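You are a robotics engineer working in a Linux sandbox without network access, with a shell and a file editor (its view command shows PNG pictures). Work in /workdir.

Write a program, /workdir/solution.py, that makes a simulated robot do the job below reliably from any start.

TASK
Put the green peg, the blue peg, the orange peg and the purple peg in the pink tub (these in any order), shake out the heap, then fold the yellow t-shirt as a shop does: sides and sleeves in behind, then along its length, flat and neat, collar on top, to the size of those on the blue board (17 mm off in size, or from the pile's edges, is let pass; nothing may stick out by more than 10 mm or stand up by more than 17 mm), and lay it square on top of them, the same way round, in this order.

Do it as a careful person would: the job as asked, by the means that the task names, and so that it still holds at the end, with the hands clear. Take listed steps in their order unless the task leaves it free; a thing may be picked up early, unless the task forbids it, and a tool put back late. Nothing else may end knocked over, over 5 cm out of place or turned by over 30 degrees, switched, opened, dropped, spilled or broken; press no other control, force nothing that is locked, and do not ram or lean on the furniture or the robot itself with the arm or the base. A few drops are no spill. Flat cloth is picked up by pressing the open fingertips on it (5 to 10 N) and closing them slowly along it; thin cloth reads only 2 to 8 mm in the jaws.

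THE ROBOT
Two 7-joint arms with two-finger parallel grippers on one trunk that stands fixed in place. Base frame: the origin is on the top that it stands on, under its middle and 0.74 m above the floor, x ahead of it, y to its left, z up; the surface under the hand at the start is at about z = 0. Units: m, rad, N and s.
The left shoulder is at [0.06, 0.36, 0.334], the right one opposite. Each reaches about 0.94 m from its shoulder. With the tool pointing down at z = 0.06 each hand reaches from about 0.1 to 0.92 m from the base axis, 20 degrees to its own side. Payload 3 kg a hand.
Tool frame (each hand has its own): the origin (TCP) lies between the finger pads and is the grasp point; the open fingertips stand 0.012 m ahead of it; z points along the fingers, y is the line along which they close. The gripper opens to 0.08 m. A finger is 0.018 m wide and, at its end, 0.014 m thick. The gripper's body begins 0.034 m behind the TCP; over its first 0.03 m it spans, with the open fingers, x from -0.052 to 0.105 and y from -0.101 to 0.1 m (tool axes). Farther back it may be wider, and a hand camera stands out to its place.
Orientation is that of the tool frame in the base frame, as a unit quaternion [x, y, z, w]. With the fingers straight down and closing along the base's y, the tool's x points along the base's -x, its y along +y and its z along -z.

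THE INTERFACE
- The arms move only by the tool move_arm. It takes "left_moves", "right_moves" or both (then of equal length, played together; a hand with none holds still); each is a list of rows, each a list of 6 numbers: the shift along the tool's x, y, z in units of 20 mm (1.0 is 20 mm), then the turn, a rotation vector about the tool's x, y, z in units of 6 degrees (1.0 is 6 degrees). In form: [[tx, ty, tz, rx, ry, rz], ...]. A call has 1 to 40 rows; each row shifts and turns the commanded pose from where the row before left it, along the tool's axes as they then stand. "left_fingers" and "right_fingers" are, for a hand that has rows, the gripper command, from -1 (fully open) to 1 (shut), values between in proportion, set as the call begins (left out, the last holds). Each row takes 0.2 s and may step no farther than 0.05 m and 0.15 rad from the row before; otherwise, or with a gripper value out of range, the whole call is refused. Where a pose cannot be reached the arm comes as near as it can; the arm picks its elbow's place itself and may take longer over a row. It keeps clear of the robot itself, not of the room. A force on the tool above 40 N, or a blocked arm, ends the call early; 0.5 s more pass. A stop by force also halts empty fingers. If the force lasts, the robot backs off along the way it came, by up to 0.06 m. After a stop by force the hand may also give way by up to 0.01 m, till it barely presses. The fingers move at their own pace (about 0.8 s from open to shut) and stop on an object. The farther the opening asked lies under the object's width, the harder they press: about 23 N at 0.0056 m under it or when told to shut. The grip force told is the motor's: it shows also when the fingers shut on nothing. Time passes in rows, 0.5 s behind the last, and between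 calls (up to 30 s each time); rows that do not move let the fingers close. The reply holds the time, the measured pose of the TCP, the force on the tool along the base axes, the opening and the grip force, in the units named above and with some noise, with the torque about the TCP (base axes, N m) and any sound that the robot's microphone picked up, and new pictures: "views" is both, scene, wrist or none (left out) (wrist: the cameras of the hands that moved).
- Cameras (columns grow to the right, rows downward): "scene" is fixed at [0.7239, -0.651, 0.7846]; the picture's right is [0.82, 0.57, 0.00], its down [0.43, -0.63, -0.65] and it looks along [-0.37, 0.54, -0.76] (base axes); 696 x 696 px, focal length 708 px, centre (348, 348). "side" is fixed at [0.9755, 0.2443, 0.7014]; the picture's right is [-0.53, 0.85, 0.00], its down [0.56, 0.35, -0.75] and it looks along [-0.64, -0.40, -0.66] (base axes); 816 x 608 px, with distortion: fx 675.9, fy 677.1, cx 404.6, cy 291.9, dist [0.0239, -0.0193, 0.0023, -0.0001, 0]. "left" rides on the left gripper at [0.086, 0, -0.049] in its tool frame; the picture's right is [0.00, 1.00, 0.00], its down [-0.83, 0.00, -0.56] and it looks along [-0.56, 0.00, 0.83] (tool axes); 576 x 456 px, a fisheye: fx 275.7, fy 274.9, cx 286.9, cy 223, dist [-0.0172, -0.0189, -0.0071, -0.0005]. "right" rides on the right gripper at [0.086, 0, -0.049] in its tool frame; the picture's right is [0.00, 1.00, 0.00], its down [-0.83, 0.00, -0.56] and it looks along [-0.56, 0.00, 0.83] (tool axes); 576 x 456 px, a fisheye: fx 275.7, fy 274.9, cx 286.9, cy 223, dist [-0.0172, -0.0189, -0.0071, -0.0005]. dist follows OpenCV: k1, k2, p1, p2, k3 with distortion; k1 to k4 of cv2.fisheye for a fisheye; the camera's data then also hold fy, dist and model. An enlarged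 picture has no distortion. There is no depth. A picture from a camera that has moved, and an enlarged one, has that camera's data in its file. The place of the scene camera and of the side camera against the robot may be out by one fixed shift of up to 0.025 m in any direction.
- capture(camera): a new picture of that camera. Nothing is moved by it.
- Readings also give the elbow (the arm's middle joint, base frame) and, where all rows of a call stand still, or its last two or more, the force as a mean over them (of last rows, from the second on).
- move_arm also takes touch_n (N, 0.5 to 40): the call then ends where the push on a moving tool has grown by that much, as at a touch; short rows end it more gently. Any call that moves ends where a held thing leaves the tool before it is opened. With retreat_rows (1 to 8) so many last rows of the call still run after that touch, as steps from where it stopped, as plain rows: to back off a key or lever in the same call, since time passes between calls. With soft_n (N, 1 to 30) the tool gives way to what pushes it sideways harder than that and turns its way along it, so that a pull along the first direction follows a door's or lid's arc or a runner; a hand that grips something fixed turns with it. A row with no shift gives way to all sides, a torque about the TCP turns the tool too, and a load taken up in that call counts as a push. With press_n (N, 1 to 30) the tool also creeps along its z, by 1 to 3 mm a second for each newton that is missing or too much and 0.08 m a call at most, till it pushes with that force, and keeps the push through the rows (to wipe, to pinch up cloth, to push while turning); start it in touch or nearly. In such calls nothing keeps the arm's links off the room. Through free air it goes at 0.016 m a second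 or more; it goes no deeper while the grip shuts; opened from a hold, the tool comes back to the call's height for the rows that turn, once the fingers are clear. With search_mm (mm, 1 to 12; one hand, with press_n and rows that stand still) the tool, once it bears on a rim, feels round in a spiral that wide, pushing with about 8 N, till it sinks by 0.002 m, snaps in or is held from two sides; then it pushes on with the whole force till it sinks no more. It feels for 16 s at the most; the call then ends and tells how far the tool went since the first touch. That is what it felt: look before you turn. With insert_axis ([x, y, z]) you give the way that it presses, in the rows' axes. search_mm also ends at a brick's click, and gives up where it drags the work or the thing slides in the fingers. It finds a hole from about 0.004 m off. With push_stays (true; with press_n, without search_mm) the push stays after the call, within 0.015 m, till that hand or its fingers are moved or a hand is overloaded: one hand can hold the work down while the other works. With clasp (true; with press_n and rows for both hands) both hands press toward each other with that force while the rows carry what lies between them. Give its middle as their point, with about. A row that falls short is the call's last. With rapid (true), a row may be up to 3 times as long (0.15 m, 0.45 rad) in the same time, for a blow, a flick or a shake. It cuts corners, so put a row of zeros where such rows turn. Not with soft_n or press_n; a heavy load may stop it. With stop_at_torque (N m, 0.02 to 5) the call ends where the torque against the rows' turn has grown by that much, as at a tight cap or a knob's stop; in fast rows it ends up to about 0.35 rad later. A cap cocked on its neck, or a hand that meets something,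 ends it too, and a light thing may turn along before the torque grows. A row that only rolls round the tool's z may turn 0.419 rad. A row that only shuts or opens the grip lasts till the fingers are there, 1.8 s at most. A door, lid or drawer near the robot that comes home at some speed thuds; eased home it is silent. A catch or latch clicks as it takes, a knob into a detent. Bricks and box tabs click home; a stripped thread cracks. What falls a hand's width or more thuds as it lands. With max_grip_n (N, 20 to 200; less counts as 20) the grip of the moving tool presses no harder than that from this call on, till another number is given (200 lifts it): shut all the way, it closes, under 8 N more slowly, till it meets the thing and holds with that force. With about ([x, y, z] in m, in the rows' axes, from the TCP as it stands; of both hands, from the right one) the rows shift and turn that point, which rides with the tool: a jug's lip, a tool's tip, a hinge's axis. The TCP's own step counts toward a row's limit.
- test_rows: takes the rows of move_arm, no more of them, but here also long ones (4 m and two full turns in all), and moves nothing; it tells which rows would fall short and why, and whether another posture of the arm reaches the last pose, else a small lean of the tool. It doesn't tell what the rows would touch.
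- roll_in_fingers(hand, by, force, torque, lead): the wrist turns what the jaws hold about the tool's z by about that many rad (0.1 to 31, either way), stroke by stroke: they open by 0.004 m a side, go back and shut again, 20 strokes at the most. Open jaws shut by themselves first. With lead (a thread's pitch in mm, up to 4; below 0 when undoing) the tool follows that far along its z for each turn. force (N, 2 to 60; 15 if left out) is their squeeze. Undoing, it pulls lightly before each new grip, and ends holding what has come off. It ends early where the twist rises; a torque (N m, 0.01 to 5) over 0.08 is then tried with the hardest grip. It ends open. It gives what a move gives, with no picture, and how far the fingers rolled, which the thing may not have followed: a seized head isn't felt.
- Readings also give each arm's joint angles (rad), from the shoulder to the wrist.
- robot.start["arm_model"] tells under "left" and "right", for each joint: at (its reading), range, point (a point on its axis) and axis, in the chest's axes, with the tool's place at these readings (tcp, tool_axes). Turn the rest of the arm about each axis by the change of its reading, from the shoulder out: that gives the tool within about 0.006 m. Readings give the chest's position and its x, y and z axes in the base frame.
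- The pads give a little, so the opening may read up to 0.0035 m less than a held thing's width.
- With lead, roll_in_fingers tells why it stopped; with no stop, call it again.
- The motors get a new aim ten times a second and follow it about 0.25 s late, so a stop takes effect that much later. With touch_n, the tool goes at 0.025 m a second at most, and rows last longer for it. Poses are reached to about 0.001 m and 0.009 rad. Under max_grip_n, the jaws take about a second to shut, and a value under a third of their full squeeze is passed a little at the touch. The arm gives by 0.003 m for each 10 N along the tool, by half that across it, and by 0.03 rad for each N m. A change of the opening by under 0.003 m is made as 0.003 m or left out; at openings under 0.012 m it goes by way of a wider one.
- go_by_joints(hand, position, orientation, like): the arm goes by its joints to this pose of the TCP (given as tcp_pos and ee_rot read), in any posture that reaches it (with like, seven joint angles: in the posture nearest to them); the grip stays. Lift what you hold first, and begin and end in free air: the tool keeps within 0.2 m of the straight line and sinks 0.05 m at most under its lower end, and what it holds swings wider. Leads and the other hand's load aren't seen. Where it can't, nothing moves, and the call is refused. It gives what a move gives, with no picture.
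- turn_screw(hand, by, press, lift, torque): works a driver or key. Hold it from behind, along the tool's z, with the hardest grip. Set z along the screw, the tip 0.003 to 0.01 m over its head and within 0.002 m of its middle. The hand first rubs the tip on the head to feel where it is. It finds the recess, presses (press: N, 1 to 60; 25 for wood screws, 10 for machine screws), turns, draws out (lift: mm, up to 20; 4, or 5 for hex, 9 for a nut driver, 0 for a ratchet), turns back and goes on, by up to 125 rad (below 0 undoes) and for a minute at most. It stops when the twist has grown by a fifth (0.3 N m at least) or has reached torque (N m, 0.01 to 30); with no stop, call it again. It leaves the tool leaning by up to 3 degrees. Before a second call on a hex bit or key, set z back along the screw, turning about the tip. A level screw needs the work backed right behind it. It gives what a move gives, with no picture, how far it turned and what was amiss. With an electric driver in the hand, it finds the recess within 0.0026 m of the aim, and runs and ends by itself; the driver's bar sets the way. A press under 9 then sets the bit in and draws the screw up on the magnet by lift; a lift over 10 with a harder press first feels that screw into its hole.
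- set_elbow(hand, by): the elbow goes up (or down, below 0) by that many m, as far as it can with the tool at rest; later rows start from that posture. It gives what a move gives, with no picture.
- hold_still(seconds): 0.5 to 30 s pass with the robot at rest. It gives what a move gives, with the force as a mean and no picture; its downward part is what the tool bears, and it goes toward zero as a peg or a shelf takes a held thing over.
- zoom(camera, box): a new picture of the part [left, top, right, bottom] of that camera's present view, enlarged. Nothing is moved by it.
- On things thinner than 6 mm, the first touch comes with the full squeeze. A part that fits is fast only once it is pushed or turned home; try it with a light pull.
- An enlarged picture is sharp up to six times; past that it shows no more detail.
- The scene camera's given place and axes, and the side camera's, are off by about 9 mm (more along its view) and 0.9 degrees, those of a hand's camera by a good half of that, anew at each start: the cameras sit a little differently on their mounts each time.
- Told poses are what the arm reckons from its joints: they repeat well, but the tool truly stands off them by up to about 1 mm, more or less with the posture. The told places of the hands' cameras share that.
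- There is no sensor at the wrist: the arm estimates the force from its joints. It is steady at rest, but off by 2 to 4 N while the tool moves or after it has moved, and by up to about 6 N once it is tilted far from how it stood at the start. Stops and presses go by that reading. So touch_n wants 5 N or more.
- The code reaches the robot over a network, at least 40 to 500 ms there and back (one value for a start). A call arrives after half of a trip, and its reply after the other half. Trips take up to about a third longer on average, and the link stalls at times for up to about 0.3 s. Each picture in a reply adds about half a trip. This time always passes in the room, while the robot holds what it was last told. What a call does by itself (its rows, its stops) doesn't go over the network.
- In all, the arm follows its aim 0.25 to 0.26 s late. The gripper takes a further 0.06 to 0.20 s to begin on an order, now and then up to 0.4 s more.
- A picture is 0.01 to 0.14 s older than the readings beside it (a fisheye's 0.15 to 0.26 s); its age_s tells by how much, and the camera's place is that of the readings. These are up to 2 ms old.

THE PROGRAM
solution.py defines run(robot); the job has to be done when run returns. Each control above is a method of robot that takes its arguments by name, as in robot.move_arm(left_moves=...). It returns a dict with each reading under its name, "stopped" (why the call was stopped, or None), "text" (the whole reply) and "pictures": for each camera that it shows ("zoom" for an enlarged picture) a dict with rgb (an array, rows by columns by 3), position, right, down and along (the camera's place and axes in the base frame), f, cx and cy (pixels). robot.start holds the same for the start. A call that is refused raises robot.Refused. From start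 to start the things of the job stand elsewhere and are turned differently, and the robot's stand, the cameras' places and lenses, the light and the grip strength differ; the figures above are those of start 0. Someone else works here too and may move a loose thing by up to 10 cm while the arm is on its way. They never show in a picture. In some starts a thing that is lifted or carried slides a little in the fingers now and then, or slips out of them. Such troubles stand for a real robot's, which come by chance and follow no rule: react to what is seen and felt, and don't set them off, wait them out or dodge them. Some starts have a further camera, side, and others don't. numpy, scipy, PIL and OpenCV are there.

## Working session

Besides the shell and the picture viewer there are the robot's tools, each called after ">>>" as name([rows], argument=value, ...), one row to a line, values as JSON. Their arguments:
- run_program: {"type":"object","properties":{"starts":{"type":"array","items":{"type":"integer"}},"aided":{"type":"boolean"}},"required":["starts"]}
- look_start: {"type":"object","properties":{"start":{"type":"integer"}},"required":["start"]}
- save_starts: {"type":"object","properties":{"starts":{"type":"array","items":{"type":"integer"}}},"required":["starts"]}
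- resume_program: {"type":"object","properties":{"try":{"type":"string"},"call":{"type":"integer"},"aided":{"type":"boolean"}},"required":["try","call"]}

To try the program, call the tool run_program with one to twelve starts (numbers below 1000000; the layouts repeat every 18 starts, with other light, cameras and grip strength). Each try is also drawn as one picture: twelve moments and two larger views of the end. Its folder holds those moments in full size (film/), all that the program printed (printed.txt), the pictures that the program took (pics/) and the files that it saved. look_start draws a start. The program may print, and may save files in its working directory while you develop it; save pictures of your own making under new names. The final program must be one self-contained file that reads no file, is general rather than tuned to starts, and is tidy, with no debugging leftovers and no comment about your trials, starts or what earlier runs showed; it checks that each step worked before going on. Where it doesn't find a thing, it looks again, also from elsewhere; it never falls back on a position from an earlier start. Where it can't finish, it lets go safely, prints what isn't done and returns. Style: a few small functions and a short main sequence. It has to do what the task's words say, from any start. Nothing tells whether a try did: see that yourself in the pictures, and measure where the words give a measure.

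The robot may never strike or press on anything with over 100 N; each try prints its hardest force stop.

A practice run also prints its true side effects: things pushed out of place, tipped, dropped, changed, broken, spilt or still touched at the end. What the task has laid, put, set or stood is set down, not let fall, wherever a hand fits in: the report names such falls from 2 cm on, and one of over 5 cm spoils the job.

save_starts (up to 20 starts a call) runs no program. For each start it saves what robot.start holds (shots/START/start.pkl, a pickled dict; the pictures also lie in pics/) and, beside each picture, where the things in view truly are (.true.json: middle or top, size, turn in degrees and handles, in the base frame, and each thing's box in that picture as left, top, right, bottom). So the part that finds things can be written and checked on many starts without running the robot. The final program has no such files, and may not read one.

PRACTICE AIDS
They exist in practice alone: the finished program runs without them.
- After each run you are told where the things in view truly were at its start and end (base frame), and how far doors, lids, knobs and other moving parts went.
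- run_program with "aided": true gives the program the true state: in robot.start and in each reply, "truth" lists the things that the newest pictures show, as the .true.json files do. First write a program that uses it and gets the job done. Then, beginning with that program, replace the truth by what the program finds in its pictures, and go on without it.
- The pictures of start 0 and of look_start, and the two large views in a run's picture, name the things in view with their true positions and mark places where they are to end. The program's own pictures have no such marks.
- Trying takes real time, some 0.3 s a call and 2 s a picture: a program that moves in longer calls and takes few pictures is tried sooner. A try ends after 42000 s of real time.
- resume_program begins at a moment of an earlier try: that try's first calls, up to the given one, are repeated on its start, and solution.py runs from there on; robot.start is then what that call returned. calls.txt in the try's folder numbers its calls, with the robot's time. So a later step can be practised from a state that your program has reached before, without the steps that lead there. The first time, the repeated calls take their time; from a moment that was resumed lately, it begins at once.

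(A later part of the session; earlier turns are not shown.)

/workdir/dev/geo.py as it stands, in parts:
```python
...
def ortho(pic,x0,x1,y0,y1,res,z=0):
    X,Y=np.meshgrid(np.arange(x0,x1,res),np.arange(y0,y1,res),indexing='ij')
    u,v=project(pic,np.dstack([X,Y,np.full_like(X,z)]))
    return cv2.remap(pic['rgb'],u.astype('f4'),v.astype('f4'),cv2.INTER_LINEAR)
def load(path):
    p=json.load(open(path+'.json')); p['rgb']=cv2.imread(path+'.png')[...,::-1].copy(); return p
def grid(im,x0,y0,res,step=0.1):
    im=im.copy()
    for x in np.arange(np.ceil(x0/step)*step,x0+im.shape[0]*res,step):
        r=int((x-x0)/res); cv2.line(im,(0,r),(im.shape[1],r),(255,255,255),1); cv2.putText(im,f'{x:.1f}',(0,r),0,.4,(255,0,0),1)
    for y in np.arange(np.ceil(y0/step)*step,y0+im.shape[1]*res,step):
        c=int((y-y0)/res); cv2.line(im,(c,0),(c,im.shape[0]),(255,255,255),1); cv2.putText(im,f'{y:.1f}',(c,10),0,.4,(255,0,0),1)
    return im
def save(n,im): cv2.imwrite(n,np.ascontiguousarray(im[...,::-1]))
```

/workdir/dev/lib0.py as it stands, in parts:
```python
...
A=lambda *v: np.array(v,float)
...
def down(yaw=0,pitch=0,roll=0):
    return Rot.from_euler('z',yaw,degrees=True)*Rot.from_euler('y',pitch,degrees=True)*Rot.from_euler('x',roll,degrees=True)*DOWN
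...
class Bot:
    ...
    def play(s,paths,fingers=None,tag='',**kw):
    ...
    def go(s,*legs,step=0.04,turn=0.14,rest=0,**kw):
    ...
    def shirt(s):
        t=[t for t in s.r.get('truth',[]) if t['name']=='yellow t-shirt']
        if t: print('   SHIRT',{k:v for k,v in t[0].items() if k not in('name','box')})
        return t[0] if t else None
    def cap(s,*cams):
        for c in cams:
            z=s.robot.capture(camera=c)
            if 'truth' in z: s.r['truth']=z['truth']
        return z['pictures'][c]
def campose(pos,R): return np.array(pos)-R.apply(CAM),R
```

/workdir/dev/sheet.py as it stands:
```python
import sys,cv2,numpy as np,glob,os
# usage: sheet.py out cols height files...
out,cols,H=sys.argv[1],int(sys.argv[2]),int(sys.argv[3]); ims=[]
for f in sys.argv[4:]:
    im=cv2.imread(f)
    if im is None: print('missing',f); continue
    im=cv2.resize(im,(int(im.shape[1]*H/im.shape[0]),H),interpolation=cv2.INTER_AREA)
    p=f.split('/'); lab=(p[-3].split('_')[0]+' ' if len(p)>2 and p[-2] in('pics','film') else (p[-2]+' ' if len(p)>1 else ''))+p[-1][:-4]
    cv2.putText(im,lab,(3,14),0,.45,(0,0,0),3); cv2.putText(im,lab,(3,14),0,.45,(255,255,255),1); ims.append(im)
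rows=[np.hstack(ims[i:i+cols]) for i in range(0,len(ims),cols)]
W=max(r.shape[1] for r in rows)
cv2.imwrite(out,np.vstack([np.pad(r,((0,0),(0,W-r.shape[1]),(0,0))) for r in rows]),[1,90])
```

>>> run_program(starts=[18,21,22,23,26,29,31,35], aided=true)

```text
start 18: the program ran to its end; ended at 6 s after 2 calls; force stops 0; side effects: none; picture: runs/004_start18/film.png
truly, at the start (base frame, m): green peg middle [0.622, 0.008, 0.009], turned 157.0 degrees; tub top [0.553, -0.319, 0.004], turned 114.0 degrees; blue peg middle [0.556, 0.096, 0.009], turned 135.0 degrees; orange peg middle [0.479, 0.177, 0.009], turned 149.0 degrees; purple peg middle [0.545, -0.037, 0.009], turned -84.0 degrees; yellow t-shirt middle [0.464, -0.528, 0.032], its own corners (two of the hem, then the upper outer ends) [[0.522, -0.473, 0.001], [0.471, -0.526, 0.001], [0.362, -0.484, 0.001], [0.555, -0.551, 0.001]], the middle of its top edge [0.385, -0.565, 0.005], 21% lying open; pink tub middle [0.553, -0.319, 0.028], turned 114.0 degrees; folded white t-shirt middle [0.262, 0.258, 0.039], turned 135.0 degrees; folded red t-shirt middle [0.264, 0.258, 0.018], turned 132.0 degrees; laundry board middle [0.266, 0.258, 0.004], turned 133.0 degrees
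truly, at the end (base frame, m): green peg middle [0.622, 0.008, 0.009], turned 157.0 degrees; tub top [0.553, -0.319, 0.004], turned 114.0 degrees; blue peg middle [0.556, 0.096, 0.009], turned 135.0 degrees; orange peg middle [0.479, 0.177, 0.009], turned 149.0 degrees; purple peg middle [0.545, -0.037, 0.009], turned -84.0 degrees; yellow t-shirt middle [0.464, -0.528, 0.032], its own corners (two of the hem, then the upper outer ends) [[0.522, -0.473, 0.001], [0.471, -0.526, 0.001], [0.362, -0.484, 0.001], [0.555, -0.551, 0.001]], the middle of its top edge [0.385, -0.565, 0.005], 21% lying open; folded white t-shirt middle [0.262, 0.258, 0.039], turned 135.0 degrees; folded red t-shirt middle [0.264, 0.258, 0.018], turned 132.0 degrees; pink tub middle [0.553, -0.319, 0.028], turned 114.0 degrees; laundry board middle [0.266, 0.258, 0.004], turned 133.0 degrees
wall 98861.96150326729
[2.5s real 12]  err{'left': [-0.1, -0.5, 0.4], 'right': [-0.3, -0.2, 0.2]}  l [0.4265, 0.2195, 0.6272] F[1.2, -0.6, -1.1] g0.08 0.0 | r [0.4263, -0.3002, 0.627] F[-1.5, 1.0, -0.5] g0.08 0.0
[5.8s real 24]  err{'left': [-0.7, -0.2, -0.1], 'right': [-1.3, -0.5, -0.3]}  l [0.4193, 0.1926, 0.3391] F[0.0, -0.1, -2.0] g0.08 0.1 | r [0.4187, -0.2233, 0.3389] F[-0.1, 1.0, 2.1] g0.08 0.1
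wall 98886.35991811752

start 21: the program ran to its end; ended at 6 s after 2 calls; force stops 0; side effects: none; picture: runs/004_start21/film.png
truly, at the start (base frame, m): green peg middle [0.543, -0.052, 0.009], turned 146.0 degrees; tub top [0.489, -0.373, 0.004], turned 153.0 degrees; blue peg middle [0.47, 0.006, 0.009], turned 152.0 degrees; orange peg middle [0.388, 0.094, 0.009], turned 28.0 degrees; purple peg middle [0.477, -0.124, 0.009], turned 151.0 degrees; yellow t-shirt middle [0.453, -0.627, 0.032], its own corners (two of the hem, then the upper outer ends) [[0.504, -0.566, 0.001], [0.46, -0.625, 0.001], [0.347, -0.595, 0.001], [0.546, -0.64, 0.001]], the middle of its top edge [0.378, -0.672, 0.005], 21% lying open; pink tub middle [0.489, -0.373, 0.028], turned 153.0 degrees; washing basin middle [0.679, -0.221, 0.03], turned 135.0 degrees
truly, at the end (base frame, m): green peg middle [0.543, -0.052, 0.009], turned 146.0 degrees; tub top [0.489, -0.373, 0.004], turned 153.0 degrees; blue peg middle [0.47, 0.006, 0.009], turned 152.0 degrees; orange peg middle [0.388, 0.094, 0.009], turned 28.0 degrees; purple peg middle [0.477, -0.124, 0.009], turned 151.0 degrees; yellow t-shirt middle [0.453, -0.627, 0.032], its own corners (two of the hem, then the upper outer ends) [[0.504, -0.566, 0.001], [0.46, -0.625, 0.001], [0.347, -0.595, 0.001], [0.546, -0.64, 0.001]], the middle of its top edge [0.378, -0.672, 0.005], 21% lying open; pink tub middle [0.489, -0.373, 0.028], turned 153.0 degrees; folded white t-shirt middle [0.168, 0.155, 0.039], turned 119.0 degrees; folded red t-shirt middle [0.172, 0.154, 0.018], turned 116.0 degrees; washing basin middle [0.679, -0.221, 0.03], turned 135.0 degrees; laundry board middle [0.172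, 0.154, 0.004], turned 118.0 degrees
wall 98861.0524532795
[2.6s real 11]  err{'left': [0.2, 0.3, 0.5], 'right': [0.4, -0.7, 0.6]}  l [0.4268, 0.2203, 0.6273] F[-2.0, -0.4, 1.7] g0.08 0.0 | r [0.427, -0.3007, 0.6274] F[-1.4, -0.7, -3.4] g0.08 0.0
[5.7s real 22]  err{'left': [-0.3, -0.9, -0.1], 'right': [-1.0, 0.3, -0.3]}  l [0.4197, 0.1919, 0.3391] F[-0.2, -0.5, 0.3] g0.08 0.1 | r [0.419, -0.2225, 0.3389] F[0.6, -0.6, 0.8] g0.08 0.0
wall 98883.31248378754

start 22: the program ran to its end; ended at 7 s after 2 calls; force stops 0; side effects: none; picture: runs/004_start22/film.png
truly, at the start (base frame, m): green peg middle [0.561, -0.073, 0.009], turned 160.0 degrees; tub top [0.527, -0.421, 0.004], turned 135.0 degrees; blue peg middle [0.469, 0.011, 0.009], turned 123.0 degrees; orange peg middle [0.413, 0.098, 0.009], turned 134.0 degrees; purple peg middle [0.42, -0.09, 0.009], turned 149.0 degrees; yellow t-shirt middle [0.427, -0.616, 0.032], its own corners (two of the hem, then the upper outer ends) [[0.479, -0.556, 0.001], [0.434, -0.613, 0.001], [0.321, -0.582, 0.001], [0.521, -0.63, 0.001]], the middle of its top edge [0.352, -0.66, 0.005], 21% lying open; pink tub middle [0.527, -0.421, 0.028], turned 135.0 degrees; washing basin middle [0.687, -0.283, 0.03], turned 141.0 degrees
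truly, at the end (base frame, m): green peg middle [0.561, -0.073, 0.009], turned 160.0 degrees; tub top [0.527, -0.421, 0.004], turned 135.0 degrees; blue peg middle [0.469, 0.011, 0.009], turned 123.0 degrees; orange peg middle [0.413, 0.098, 0.009], turned 134.0 degrees; purple peg middle [0.42, -0.09, 0.009], turned 149.0 degrees; yellow t-shirt middle [0.427, -0.616, 0.032], its own corners (two of the hem, then the upper outer ends) [[0.479, -0.556, 0.001], [0.434, -0.613, 0.001], [0.321, -0.582, 0.001], [0.521, -0.63, 0.001]], the middle of its top edge [0.352, -0.66, 0.005], 21% lying open; pink tub middle [0.527, -0.421, 0.028], turned 135.0 degrees; folded white t-shirt middle [0.174, 0.136, 0.039], turned 121.0 degrees; folded red t-shirt middle [0.177, 0.136, 0.018], turned 119.0 degrees; laundry board middle [0.178, 0.135, 0.004], turned 120.0 degrees; washing basin middle [0.687, -0.283, 0.03], turned 141.0 degrees
wall 98912.94660425186
[2.8s real 9]  err{'left': [-0.7, -0.6, -0.0], 'right': [-0.5, 0.2, 0.1]}  l [0.4259, 0.2194, 0.6268] F[-1.8, 0.9, 1.0] g0.0799 0.1 | r [0.4261, -0.2998, 0.6269] F[-1.3, -0.8, -0.1] g0.0799 0.1
[6.5s real 20]  err{'left': [0.1, 0.5, 0.3], 'right': [-1.4, -0.4, -0.0]}  l [0.4201, 0.1933, 0.3395] F[-1.7, 0.7, -0.3] g0.0799 0.1 | r [0.4186, -0.2232, 0.3392] F[-1.5, 0.6, 1.9] g0.0799 0.1
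wall 98932.59188175201

start 23: the program ran to its end; ended at 6 s after 2 calls; force stops 0; side effects: none; picture: runs/004_start23/film.png
truly, at the start (base frame, m): green peg middle [0.662, 0.051, 0.009], turned -7.0 degrees; tub top [0.366, -0.13, 0.004], turned 103.0 degrees; blue peg middle [0.653, 0.137, 0.009], turned 80.0 degrees; orange peg middle [0.647, 0.281, 0.009], turned 115.0 degrees; purple peg middle [0.489, 0.083, 0.009], turned 91.0 degrees; yellow t-shirt middle [0.194, -0.167, 0.032], its own corners (two of the hem, then the upper outer ends) [[0.274, -0.162, 0.001], [0.201, -0.17, 0.001], [0.144, -0.068, 0.001], [0.25, -0.244, 0.001]], the middle of its top edge [0.11, -0.145, 0.005], 21% lying open; washing basin middle [0.584, -0.163, 0.03], turned 97.0 degrees; pink tub middle [0.366, -0.13, 0.028], turned 103.0 degrees
truly, at the end (base frame, m): green peg middle [0.662, 0.051, 0.009], turned -7.0 degrees; tub top [0.366, -0.13, 0.004], turned 103.0 degrees; blue peg middle [0.653, 0.137, 0.009], turned 80.0 degrees; orange peg middle [0.647, 0.281, 0.009], turned 115.0 degrees; purple peg middle [0.489, 0.083, 0.009], turned 91.0 degrees; yellow t-shirt middle [0.194, -0.167, 0.032], its own corners (two of the hem, then the upper outer ends) [[0.274, -0.162, 0.001], [0.201, -0.17, 0.001], [0.144, -0.068, 0.001], [0.25, -0.244, 0.001]], the middle of its top edge [0.11, -0.145, 0.005], 21% lying open; pink tub middle [0.366, -0.13, 0.028], turned 103.0 degrees; washing basin middle [0.584, -0.163, 0.03], turned 97.0 degrees
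wall 98909.7620549202
[2.4s real 10]  err{'left': [0.1, 0.2, 0.1], 'right': [-0.6, 0.6, 0.4]}  l [0.4267, 0.2202, 0.6269] F[-1.0, -0.8, 0.7] g0.0799 0.0 | r [0.426, -0.2994, 0.6272] F[-0.4, 0.6, -2.4] g0.0799 0.1
[5.6s real 20]  err{'left': [-0.6, -0.2, 0.2], 'right': [-1.0, -0.0, -0.5]}  l [0.4194, 0.1926, 0.3394] F[1.1, -2.7, 0.4] g0.0799 0.1 | r [0.419, -0.2228, 0.3387] F[-0.3, -1.2, -1.4] g0.0799 0.1
wall 98929.63819169998

start 26: the program ran to its end; ended at 6 s after 2 calls; force stops 0; side effects: none; picture: runs/004_start26/film.png
truly, at the start (base frame, m): green peg middle [0.554, -0.034, 0.009], turned 163.0 degrees; tub top [0.528, -0.419, 0.004], turned 135.0 degrees; blue peg middle [0.456, 0.02, 0.009], turned 153.0 degrees; orange peg middle [0.405, 0.092, 0.009], turned -16.0 degrees; purple peg middle [0.406, -0.145, 0.009], turned 0.0 degrees; yellow t-shirt middle [0.464, -0.606, 0.032], its own corners (two of the hem, then the upper outer ends) [[0.518, -0.548, 0.001], [0.471, -0.604, 0.001], [0.359, -0.569, 0.001], [0.557, -0.623, 0.001]], the middle of its top edge [0.387, -0.648, 0.005], 21% lying open; pink tub middle [0.528, -0.419, 0.028], turned 135.0 degrees
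truly, at the end (base frame, m): green peg middle [0.554, -0.034, 0.009], turned 163.0 degrees; tub top [0.528, -0.419, 0.004], turned 135.0 degrees; blue peg middle [0.456, 0.02, 0.009], turned 153.0 degrees; orange peg middle [0.405, 0.092, 0.009], turned -16.0 degrees; purple peg middle [0.406, -0.145, 0.009], turned 0.0 degrees; yellow t-shirt middle [0.464, -0.606, 0.032], its own corners (two of the hem, then the upper outer ends) [[0.518, -0.548, 0.001], [0.471, -0.604, 0.001], [0.359, -0.569, 0.001], [0.557, -0.623, 0.001]], the middle of its top edge [0.387, -0.648, 0.005], 21% lying open; pink tub middle [0.528, -0.419, 0.028], turned 135.0 degrees; folded white t-shirt middle [0.17, 0.152, 0.039], turned 117.0 degrees; folded red t-shirt middle [0.175, 0.15, 0.018], turned 114.0 degrees; laundry board middle [0.174, 0.151, 0.004], turned 116.0 degrees
wall 98861.05189037323
[2.7s real 12]  err{'left': [-0.0, 0.3, -0.0], 'right': [-0.5, -0.1, -0.5]}  l [0.4266, 0.2203, 0.6268] F[0.5, 0.8, -1.4] g0.0799 0.0 | r [0.4261, -0.3001, 0.6263] F[0.5, 1.2, -1.5] g0.0799 0.0
[5.8s real 24]  err{'left': [-1.0, 0.6, -0.0], 'right': [0.9, 0.8, 0.7]}  l [0.419, 0.1934, 0.3392] F[1.1, 1.1, -1.4] g0.0799 0.1 | r [0.4209, -0.222, 0.3399] F[0.4, -0.3, -0.2] g0.0799 0.1
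wall 98884.8146109581

start 29: the program ran to its end; ended at 7 s after 2 calls; force stops 0; side effects: none; picture: runs/004_start29/film.png
truly, at the start (base frame, m): green peg middle [0.618, 0.0, 0.009], turned 135.0 degrees; tub top [0.564, -0.328, 0.004], turned 144.0 degrees; blue peg middle [0.539, 0.123, 0.009], turned 24.0 degrees; orange peg middle [0.481, -0.003, 0.009], turned -164.0 degrees; purple peg middle [0.523, -0.102, 0.009], turned 113.0 degrees; yellow t-shirt middle [0.49, -0.533, 0.032], its own corners (two of the hem, then the upper outer ends) [[0.514, -0.458, 0.001], [0.495, -0.528, 0.001], [0.38, -0.545, 0.001], [0.581, -0.509, 0.001]], the middle of its top edge [0.439, -0.604, 0.005], 21% lying open; pink tub middle [0.564, -0.328, 0.028], turned 144.0 degrees; washing basin middle [0.726, -0.218, 0.03], turned 136.0 degrees; blue churro die middle [0.739, -0.279, -0.19], turned 135.0 degrees; churro press board middle [0.661, -0.343, -0.201], turned 135.0 degrees
truly, at the end (base frame, m): green peg middle [0.618, 0.0, 0.009], turned 135.0 degrees; tub top [0.564, -0.328, 0.004], turned 144.0 degrees; blue peg middle [0.539, 0.123, 0.009], turned 24.0 degrees; orange peg middle [0.481, -0.003, 0.009], turned -164.0 degrees; purple peg middle [0.523, -0.102, 0.009], turned 113.0 degrees; yellow t-shirt middle [0.49, -0.533, 0.032], its own corners (two of the hem, then the upper outer ends) [[0.514, -0.458, 0.001], [0.495, -0.528, 0.001], [0.38, -0.545, 0.001], [0.581, -0.509, 0.001]], the middle of its top edge [0.439, -0.604, 0.005], 21% lying open; folded white t-shirt middle [0.214, 0.203, 0.039], turned 161.0 degrees; pink tub middle [0.564, -0.328, 0.028], turned 144.0 degrees; folded red t-shirt middle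 [0.216, 0.206, 0.018], turned 158.0 degrees; laundry board middle [0.218, 0.205, 0.004], turned 160.0 degrees; washing basin middle [0.726, -0.218, 0.03], turned 136.0 degrees
wall 98863.82931256294
[3.0s real 13]  err{'left': [-0.5, -0.9, 0.2], 'right': [-0.7, -0.4, 0.3]}  l [0.4261, 0.2191, 0.627] F[0.2, 0.4, -1.0] g0.08 0.0 | r [0.4259, -0.3004, 0.6271] F[1.3, 0.7, 1.3] g0.08 0.1
[6.7s real 27]  err{'left': [-0.6, -0.1, -0.1], 'right': [0.5, 1.2, 0.2]}  l [0.4194, 0.1927, 0.3391] F[0.0, 1.7, -0.2] g0.08 0.0 | r [0.4205, -0.2216, 0.3394] F[-0.3, -0.7, 2.6] g0.08 0.0
wall 98891.3167488575

start 31: the program ran to its end; ended at 6 s after 2 calls; force stops 0; side effects: none; picture: runs/004_start31/film.png
truly, at the start (base frame, m): green peg middle [0.635, 0.015, 0.009], turned 168.0 degrees; tub top [0.561, -0.334, 0.004], turned 138.0 degrees; blue peg middle [0.575, 0.07, 0.009], turned 82.0 degrees; orange peg middle [0.48, 0.144, 0.009], turned 126.0 degrees; purple peg middle [0.583, -0.033, 0.009], turned 155.0 degrees; yellow t-shirt middle [0.498, -0.54, 0.032], its own corners (two of the hem, then the upper outer ends) [[0.566, -0.501, 0.001], [0.505, -0.54, 0.001], [0.409, -0.474, 0.001], [0.581, -0.584, 0.001]], the middle of its top edge [0.412, -0.558, 0.005], 21% lying open; pink tub middle [0.561, -0.334, 0.028], turned 138.0 degrees; washing basin middle [0.726, -0.208, 0.03], turned 139.0 degrees
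truly, at the end (base frame, m): green peg middle [0.635, 0.015, 0.009], turned 168.0 degrees; tub top [0.561, -0.334, 0.004], turned 138.0 degrees; blue peg middle [0.575, 0.07, 0.009], turned 82.0 degrees; orange peg middle [0.48, 0.144, 0.009], turned 126.0 degrees; purple peg middle [0.583, -0.033, 0.009], turned 155.0 degrees; yellow t-shirt middle [0.498, -0.54, 0.032], its own corners (two of the hem, then the upper outer ends) [[0.566, -0.501, 0.001], [0.505, -0.54, 0.001], [0.409, -0.474, 0.001], [0.581, -0.584, 0.001]], the middle of its top edge [0.412, -0.558, 0.005], 21% lying open; folded white t-shirt middle [0.237, 0.233, 0.039], turned 161.0 degrees; pink tub middle [0.561, -0.334, 0.028], turned 138.0 degrees; folded red t-shirt middle [0.239, 0.235, 0.018], turned 158.0 degrees; laundry board middle [0.241, 0.234, 0.004], turned 160.0 degrees; washing basin middle [0.726, -0.208, 0.03], turned 139.0 degrees
wall 98862.7858273983
[2.7s real 13]  err{'left': [0.3, 0.1, 0.6], 'right': [-0.4, 0.2, 0.3]}  l [0.4269, 0.2201, 0.6274] F[-1.5, -2.7, -0.4] g0.0799 0.1 | r [0.4262, -0.2998, 0.6271] F[-1.6, 0.5, -1.6] g0.0799 0.0
[6.1s real 25]  err{'left': [-0.4, -0.9, -0.2], 'right': [0.9, 0.2, -0.7]}  l [0.4196, 0.1919, 0.339] F[0.0, -1.3, 0.4] g0.0799 0.1 | r [0.4209, -0.2226, 0.3385] F[-1.6, -0.7, -1.2] g0.0799 0.1
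wall 98888.16941595078

start 35: the program ran to its end; ended at 6 s after 2 calls; force stops 0; side effects: none; picture: runs/004_start35/film.png
truly, at the start (base frame, m): green peg middle [0.629, 0.003, 0.009], turned 139.0 degrees; tub top [0.569, -0.323, 0.004], turned 146.0 degrees; blue peg middle [0.546, 0.092, 0.009], turned 144.0 degrees; orange peg middle [0.473, 0.163, 0.009], turned 125.0 degrees; purple peg middle [0.603, -0.031, 0.009], turned 139.0 degrees; yellow t-shirt middle [0.51, -0.549, 0.032], its own corners (two of the hem, then the upper outer ends) [[0.541, -0.476, 0.001], [0.516, -0.545, 0.001], [0.399, -0.549, 0.001], [0.604, -0.534, 0.001]], the middle of its top edge [0.452, -0.614, 0.005], 21% lying open; pink tub middle [0.569, -0.323, 0.028], turned 146.0 degrees; washing basin middle [0.778, -0.187, 0.03], turned 137.0 degrees
truly, at the end (base frame, m): green peg middle [0.629, 0.003, 0.009], turned 139.0 degrees; tub top [0.569, -0.323, 0.004], turned 146.0 degrees; blue peg middle [0.546, 0.092, 0.009], turned 144.0 degrees; orange peg middle [0.473, 0.163, 0.009], turned 125.0 degrees; purple peg middle [0.603, -0.031, 0.009], turned 139.0 degrees; yellow t-shirt middle [0.51, -0.549, 0.032], its own corners (two of the hem, then the upper outer ends) [[0.541, -0.476, 0.001], [0.516, -0.545, 0.001], [0.399, -0.549, 0.001], [0.604, -0.534, 0.001]], the middle of its top edge [0.452, -0.614, 0.005], 21% lying open; pink tub middle [0.569, -0.323, 0.028], turned 146.0 degrees; folded white t-shirt middle [0.202, 0.201, 0.039], turned 114.0 degrees; folded red t-shirt middle [0.209, 0.197, 0.018], turned 111.0 degrees; laundry board middle [0.206, 0.199, 0.004], turned 112.0 degrees
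wall 98862.12415719032
[2.4s real 11]  err{'left': [0.2, 0.4, 0.2], 'right': [-0.7, -0.3, 0.5]}  l [0.4268, 0.2204, 0.627] F[0.0, -0.6, -0.6] g0.08 0.1 | r [0.4259, -0.3003, 0.6273] F[-2.8, -0.4, 0.5] g0.08 0.1
[5.4s real 22]  err{'left': [-1.3, -1.5, -0.0], 'right': [-1.4, -0.0, -0.3]}  l [0.4187, 0.1913, 0.3392] F[-0.3, -0.8, 0.0] g0.08 0.1 | r [0.4186, -0.2228, 0.3389] F[-2.1, -0.4, 0.9] g0.08 0.2
wall 98884.43840169907
```

```bash
cd /workdir; for d in $(ls -d runs/* | tail -8); do echo $d; cut -c1-150 $d/printed.txt; done
```

```text
runs/004_start18
wall 98861.96150326729
[2.5s real 12]  err{'left': [-0.1, -0.5, 0.4], 'right': [-0.3, -0.2, 0.2]}  l [0.4265, 0.2195, 0.6272] F[1.2, -0.6, -1.1] g0.08 0.0 | r [0.4263, -0.30
[5.8s real 24]  err{'left': [-0.7, -0.2, -0.1], 'right': [-1.3, -0.5, -0.3]}  l [0.4193, 0.1926, 0.3391] F[0.0, -0.1, -2.0] g0.08 0.1 | r [0.4187, -0.
wall 98886.35991811752
runs/004_start21
wall 98861.0524532795
[2.6s real 11]  err{'left': [0.2, 0.3, 0.5], 'right': [0.4, -0.7, 0.6]}  l [0.4268, 0.2203, 0.6273] F[-2.0, -0.4, 1.7] g0.08 0.0 | r [0.427, -0.3007, 
[5.7s real 22]  err{'left': [-0.3, -0.9, -0.1], 'right': [-1.0, 0.3, -0.3]}  l [0.4197, 0.1919, 0.3391] F[-0.2, -0.5, 0.3] g0.08 0.1 | r [0.419, -0.22
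wall 98883.31248378754
runs/004_start22
wall 98912.94660425186
[2.8s real 9]  err{'left': [-0.7, -0.6, -0.0], 'right': [-0.5, 0.2, 0.1]}  l [0.4259, 0.2194, 0.6268] F[-1.8, 0.9, 1.0] g0.0799 0.1 | r [0.4261, -0.29
[6.5s real 20]  err{'left': [0.1, 0.5, 0.3], 'right': [-1.4, -0.4, -0.0]}  l [0.4201, 0.1933, 0.3395] F[-1.7, 0.7, -0.3] g0.0799 0.1 | r [0.4186, -0.2
wall 98932.59188175201
runs/004_start23
wall 98909.7620549202
[2.4s real 10]  err{'left': [0.1, 0.2, 0.1], 'right': [-0.6, 0.6, 0.4]}  l [0.4267, 0.2202, 0.6269] F[-1.0, -0.8, 0.7] g0.0799 0.0 | r [0.426, -0.2994
[5.6s real 20]  err{'left': [-0.6, -0.2, 0.2], 'right': [-1.0, -0.0, -0.5]}  l [0.4194, 0.1926, 0.3394] F[1.1, -2.7, 0.4] g0.0799 0.1 | r [0.419, -0.2
wall 98929.63819169998
runs/004_start26
wall 98861.05189037323
[2.7s real 12]  err{'left': [-0.0, 0.3, -0.0], 'right': [-0.5, -0.1, -0.5]}  l [0.4266, 0.2203, 0.6268] F[0.5, 0.8, -1.4] g0.0799 0.0 | r [0.4261, -0.
[5.8s real 24]  err{'left': [-1.0, 0.6, -0.0], 'right': [0.9, 0.8, 0.7]}  l [0.419, 0.1934, 0.3392] F[1.1, 1.1, -1.4] g0.0799 0.1 | r [0.4209, -0.222,
wall 98884.8146109581
runs/004_start29
wall 98863.82931256294
[3.0s real 13]  err{'left': [-0.5, -0.9, 0.2], 'right': [-0.7, -0.4, 0.3]}  l [0.4261, 0.2191, 0.627] F[0.2, 0.4, -1.0] g0.08 0.0 | r [0.4259, -0.3004
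[6.7s real 27]  err{'left': [-0.6, -0.1, -0.1], 'right': [0.5, 1.2, 0.2]}  l [0.4194, 0.1927, 0.3391] F[0.0, 1.7, -0.2] g0.08 0.0 | r [0.4205, -0.2216
wall 98891.3167488575
runs/004_start31
wall 98862.7858273983
[2.7s real 13]  err{'left': [0.3, 0.1, 0.6], 'right': [-0.4, 0.2, 0.3]}  l [0.4269, 0.2201, 0.6274] F[-1.5, -2.7, -0.4] g0.0799 0.1 | r [0.4262, -0.29
[6.1s real 25]  err{'left': [-0.4, -0.9, -0.2], 'right': [0.9, 0.2, -0.7]}  l [0.4196, 0.1919, 0.339] F[0.0, -1.3, 0.4] g0.0799 0.1 | r [0.4209, -0.22
wall 98888.16941595078
runs/004_start35
wall 98862.12415719032
[2.4s real 11]  err{'left': [0.2, 0.4, 0.2], 'right': [-0.7, -0.3, 0.5]}  l [0.4268, 0.2204, 0.627] F[0.0, -0.6, -0.6] g0.08 0.1 | r [0.4259, -0.3003,
[5.4s real 22]  err{'left': [-1.3, -1.5, -0.0], 'right': [-1.4, -0.0, -0.3]}  l [0.4187, 0.1913, 0.3392] F[-0.3, -0.8, 0.0] g0.08 0.1 | r [0.4186, -0.
wall 98884.43840169907
```

```bash
cd /workdir/dev; python3 -c "
from geo import *
ims=[]
for i in (18,22,23):
    s=pickle.load(open(f'../runs/004_start{i}/survey.pkl','rb'))
    ims.append(np.vstack([grid(ortho(s[0]['pictures'][c],-0.2,1.0,-0.9,0.8,0.003),-0.2,-0.9,0.003) for c in ('left','right')]+[cv2.resize(s[0]['pictures']['left']['rgb'],(567,449))]))
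save('v/a.jpg',np.hstack(ims))
"
```

```text
(no output)
```

View /workdir/dev/v/a.jpg

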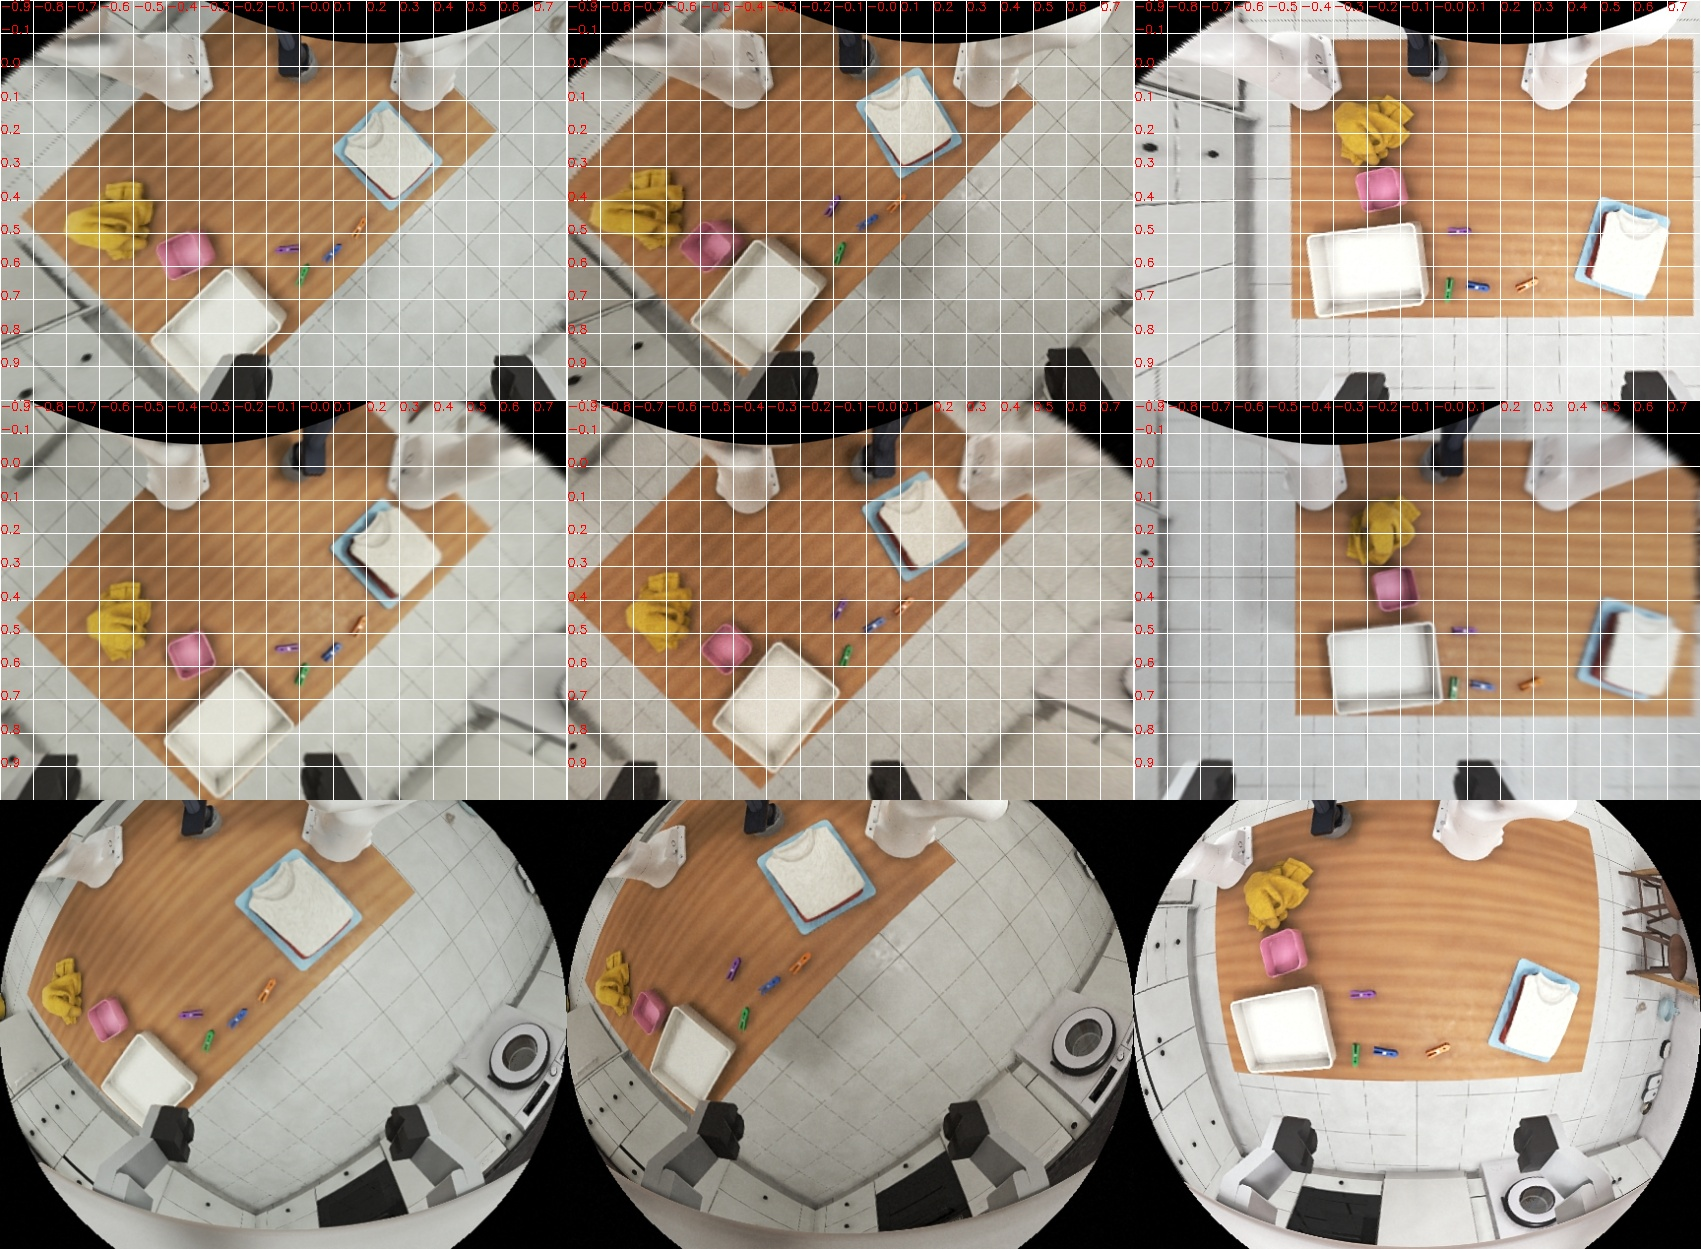

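```bash
cd /workdir
cat >> dev/lib0.py <<'EOF'
def lane(): return int(os.getcwd().split('start')[-1])//18%6
def unit(v): v=np.array(v,float); return v/np.linalg.norm(v)
def ang(v): return np.degrees(np.arctan2(v[1],v[0]))
def P(xy,z): return A(xy[0],xy[1],z)
EOF
cat > dev/e4.py <<'EOF'
def run(robot):
    b=Bot(robot); k=lane(); print('lane',k)
    far=k>=3
    g,yaw=(A(0.553,-0.543,0),100) if far else (A(0.362,-0.503,0),90 if k!=1 else 0)
    if k==4: yaw=10
    gap=[0.03,0.04,0.04,0.04,0.04,0.03][k]
    look=campose((0.40,0.03,0.55),down(-60,20))
    b.go({'right':(P(g,0.16),down(yaw)),'left':((0.45,0.3,0.4),down(-60))},{'right':(P(g,0.04),None)},{'right':(P(g,0.02),None)},{'right':(P(g,0.013),None)},fingers={'right':gap},step=0.049)
    path=[b.cmd['right']]*6+[(P(g,z),down(yaw)) for z in (0.02,0.04,0.07,0.11,0.15)]
    b.play({'right':path},fingers={'right':0},views='wrist')
    ylay=[90,25,25,90,25,155][k]
    S,E=A(0.46,0.02),A(0.27,-0.42)
    b.go({'right':(P(g,0.56),None)},{'right':(P(S,0.56),down(ylay))},step=0.049); 
    p,R=b.cmd['right']
    b.play({'right':[(p+[0,0,d],R) for d in (0.08,0.08,0,0,0.08,0.08,0,0)]},rapid=True); b.shirt()
    b.go({'right':(P(S,0.44),None)},{'right':(P(S+(E-S)*0.3,0.30),None)},{'right':(P(S+(E-S)*0.75,0.10),None)},{'right':(P(E,0.05),None),'left':look},step=0.049,turn=0.148,rest=1,views='both',fingers={'left':0.04})
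    t=b.shirt(); b.cap('side')
    c=np.array(t['own_corners'][2 if far else 3][:2]); d=unit(np.array(t['neck'][:2])-c); q=c+0.025*d
    yl=(ang(d)+90+150)%180-150
    b.go({'left':(P(q,0.08),down(yl))},{'left':(P(q,0.04),None)},{'left':(P(q,0.02),None)},{'left':(P(q,0.013),None)},step=0.049,turn=0.148,views='wrist')
    path=[b.cmd['left']]*6+[(P(q,z),down(yl)) for z in (0.02,0.04,0.07)]
    b.play({'left':path},fingers={'left':0},views='wrist')
    u=unit(S-E); n=A(-u[1],u[0])   # n points toward the mast side
    H=A(0.17,-0.10); T=A(0.43,-0.20)
    def both(m,z,w): return {'left':(P(m+u*w/2,z),None),'right':(P(m-u*w/2,z),None)}
    M=A(0.33,-0.16)
    l=both(M,0.45,0.38); l['left']=(l['left'][0],down(-25)); l['right']=(l['right'][0],down(-25))
    b.go(l,step=0.049,turn=0.148,views='both'); b.shirt()
    b.go(both(M,0.45,0.5),touch_n=5,step=0.01,views='both'); b.shirt(); b.cap('side')
    w=np.linalg.norm(b.cmd['left'][0]-b.cmd['right'][0])-0.015; print('span',w+0.015)
    b.play({h:[(both(M,z,w)[h][0],b.cmd[h][1]) for z in (0.53,0.53,0.45,0.45,0.53,0.53,0.45,0.45)] for h in('left','right')},rapid=True)
    M0=A(0.24,-0.12)
    b.go(both(M0,0.36,w),both(M0+(T-M0)*0.15,0.27,w),both(M0+(T-M0)*0.7,0.12,w),both(T,0.03,w),step=0.04,views='both'); b.shirt()
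    b.play({h:[b.cmd[h]]*3+[(b.cmd[h][0]+[0,0,z],b.cmd[h][1]) for z in (0.03,0.07,0.11)] for h in('left','right')},fingers={'left':0.08,'right':0.08})
    b.go({'right':campose((0.3,-0.15,0.5),down(0,25)),'left':((0.45,0.3,0.4),down(-60))},step=0.049,turn=0.148,rest=1,views='both'); b.shirt()
    robot.zoom(camera='right',box=[120,60,450,330])
EOF
cat dev/lib0.py dev/e4.py > solution.py
```

```text
(no output)
```

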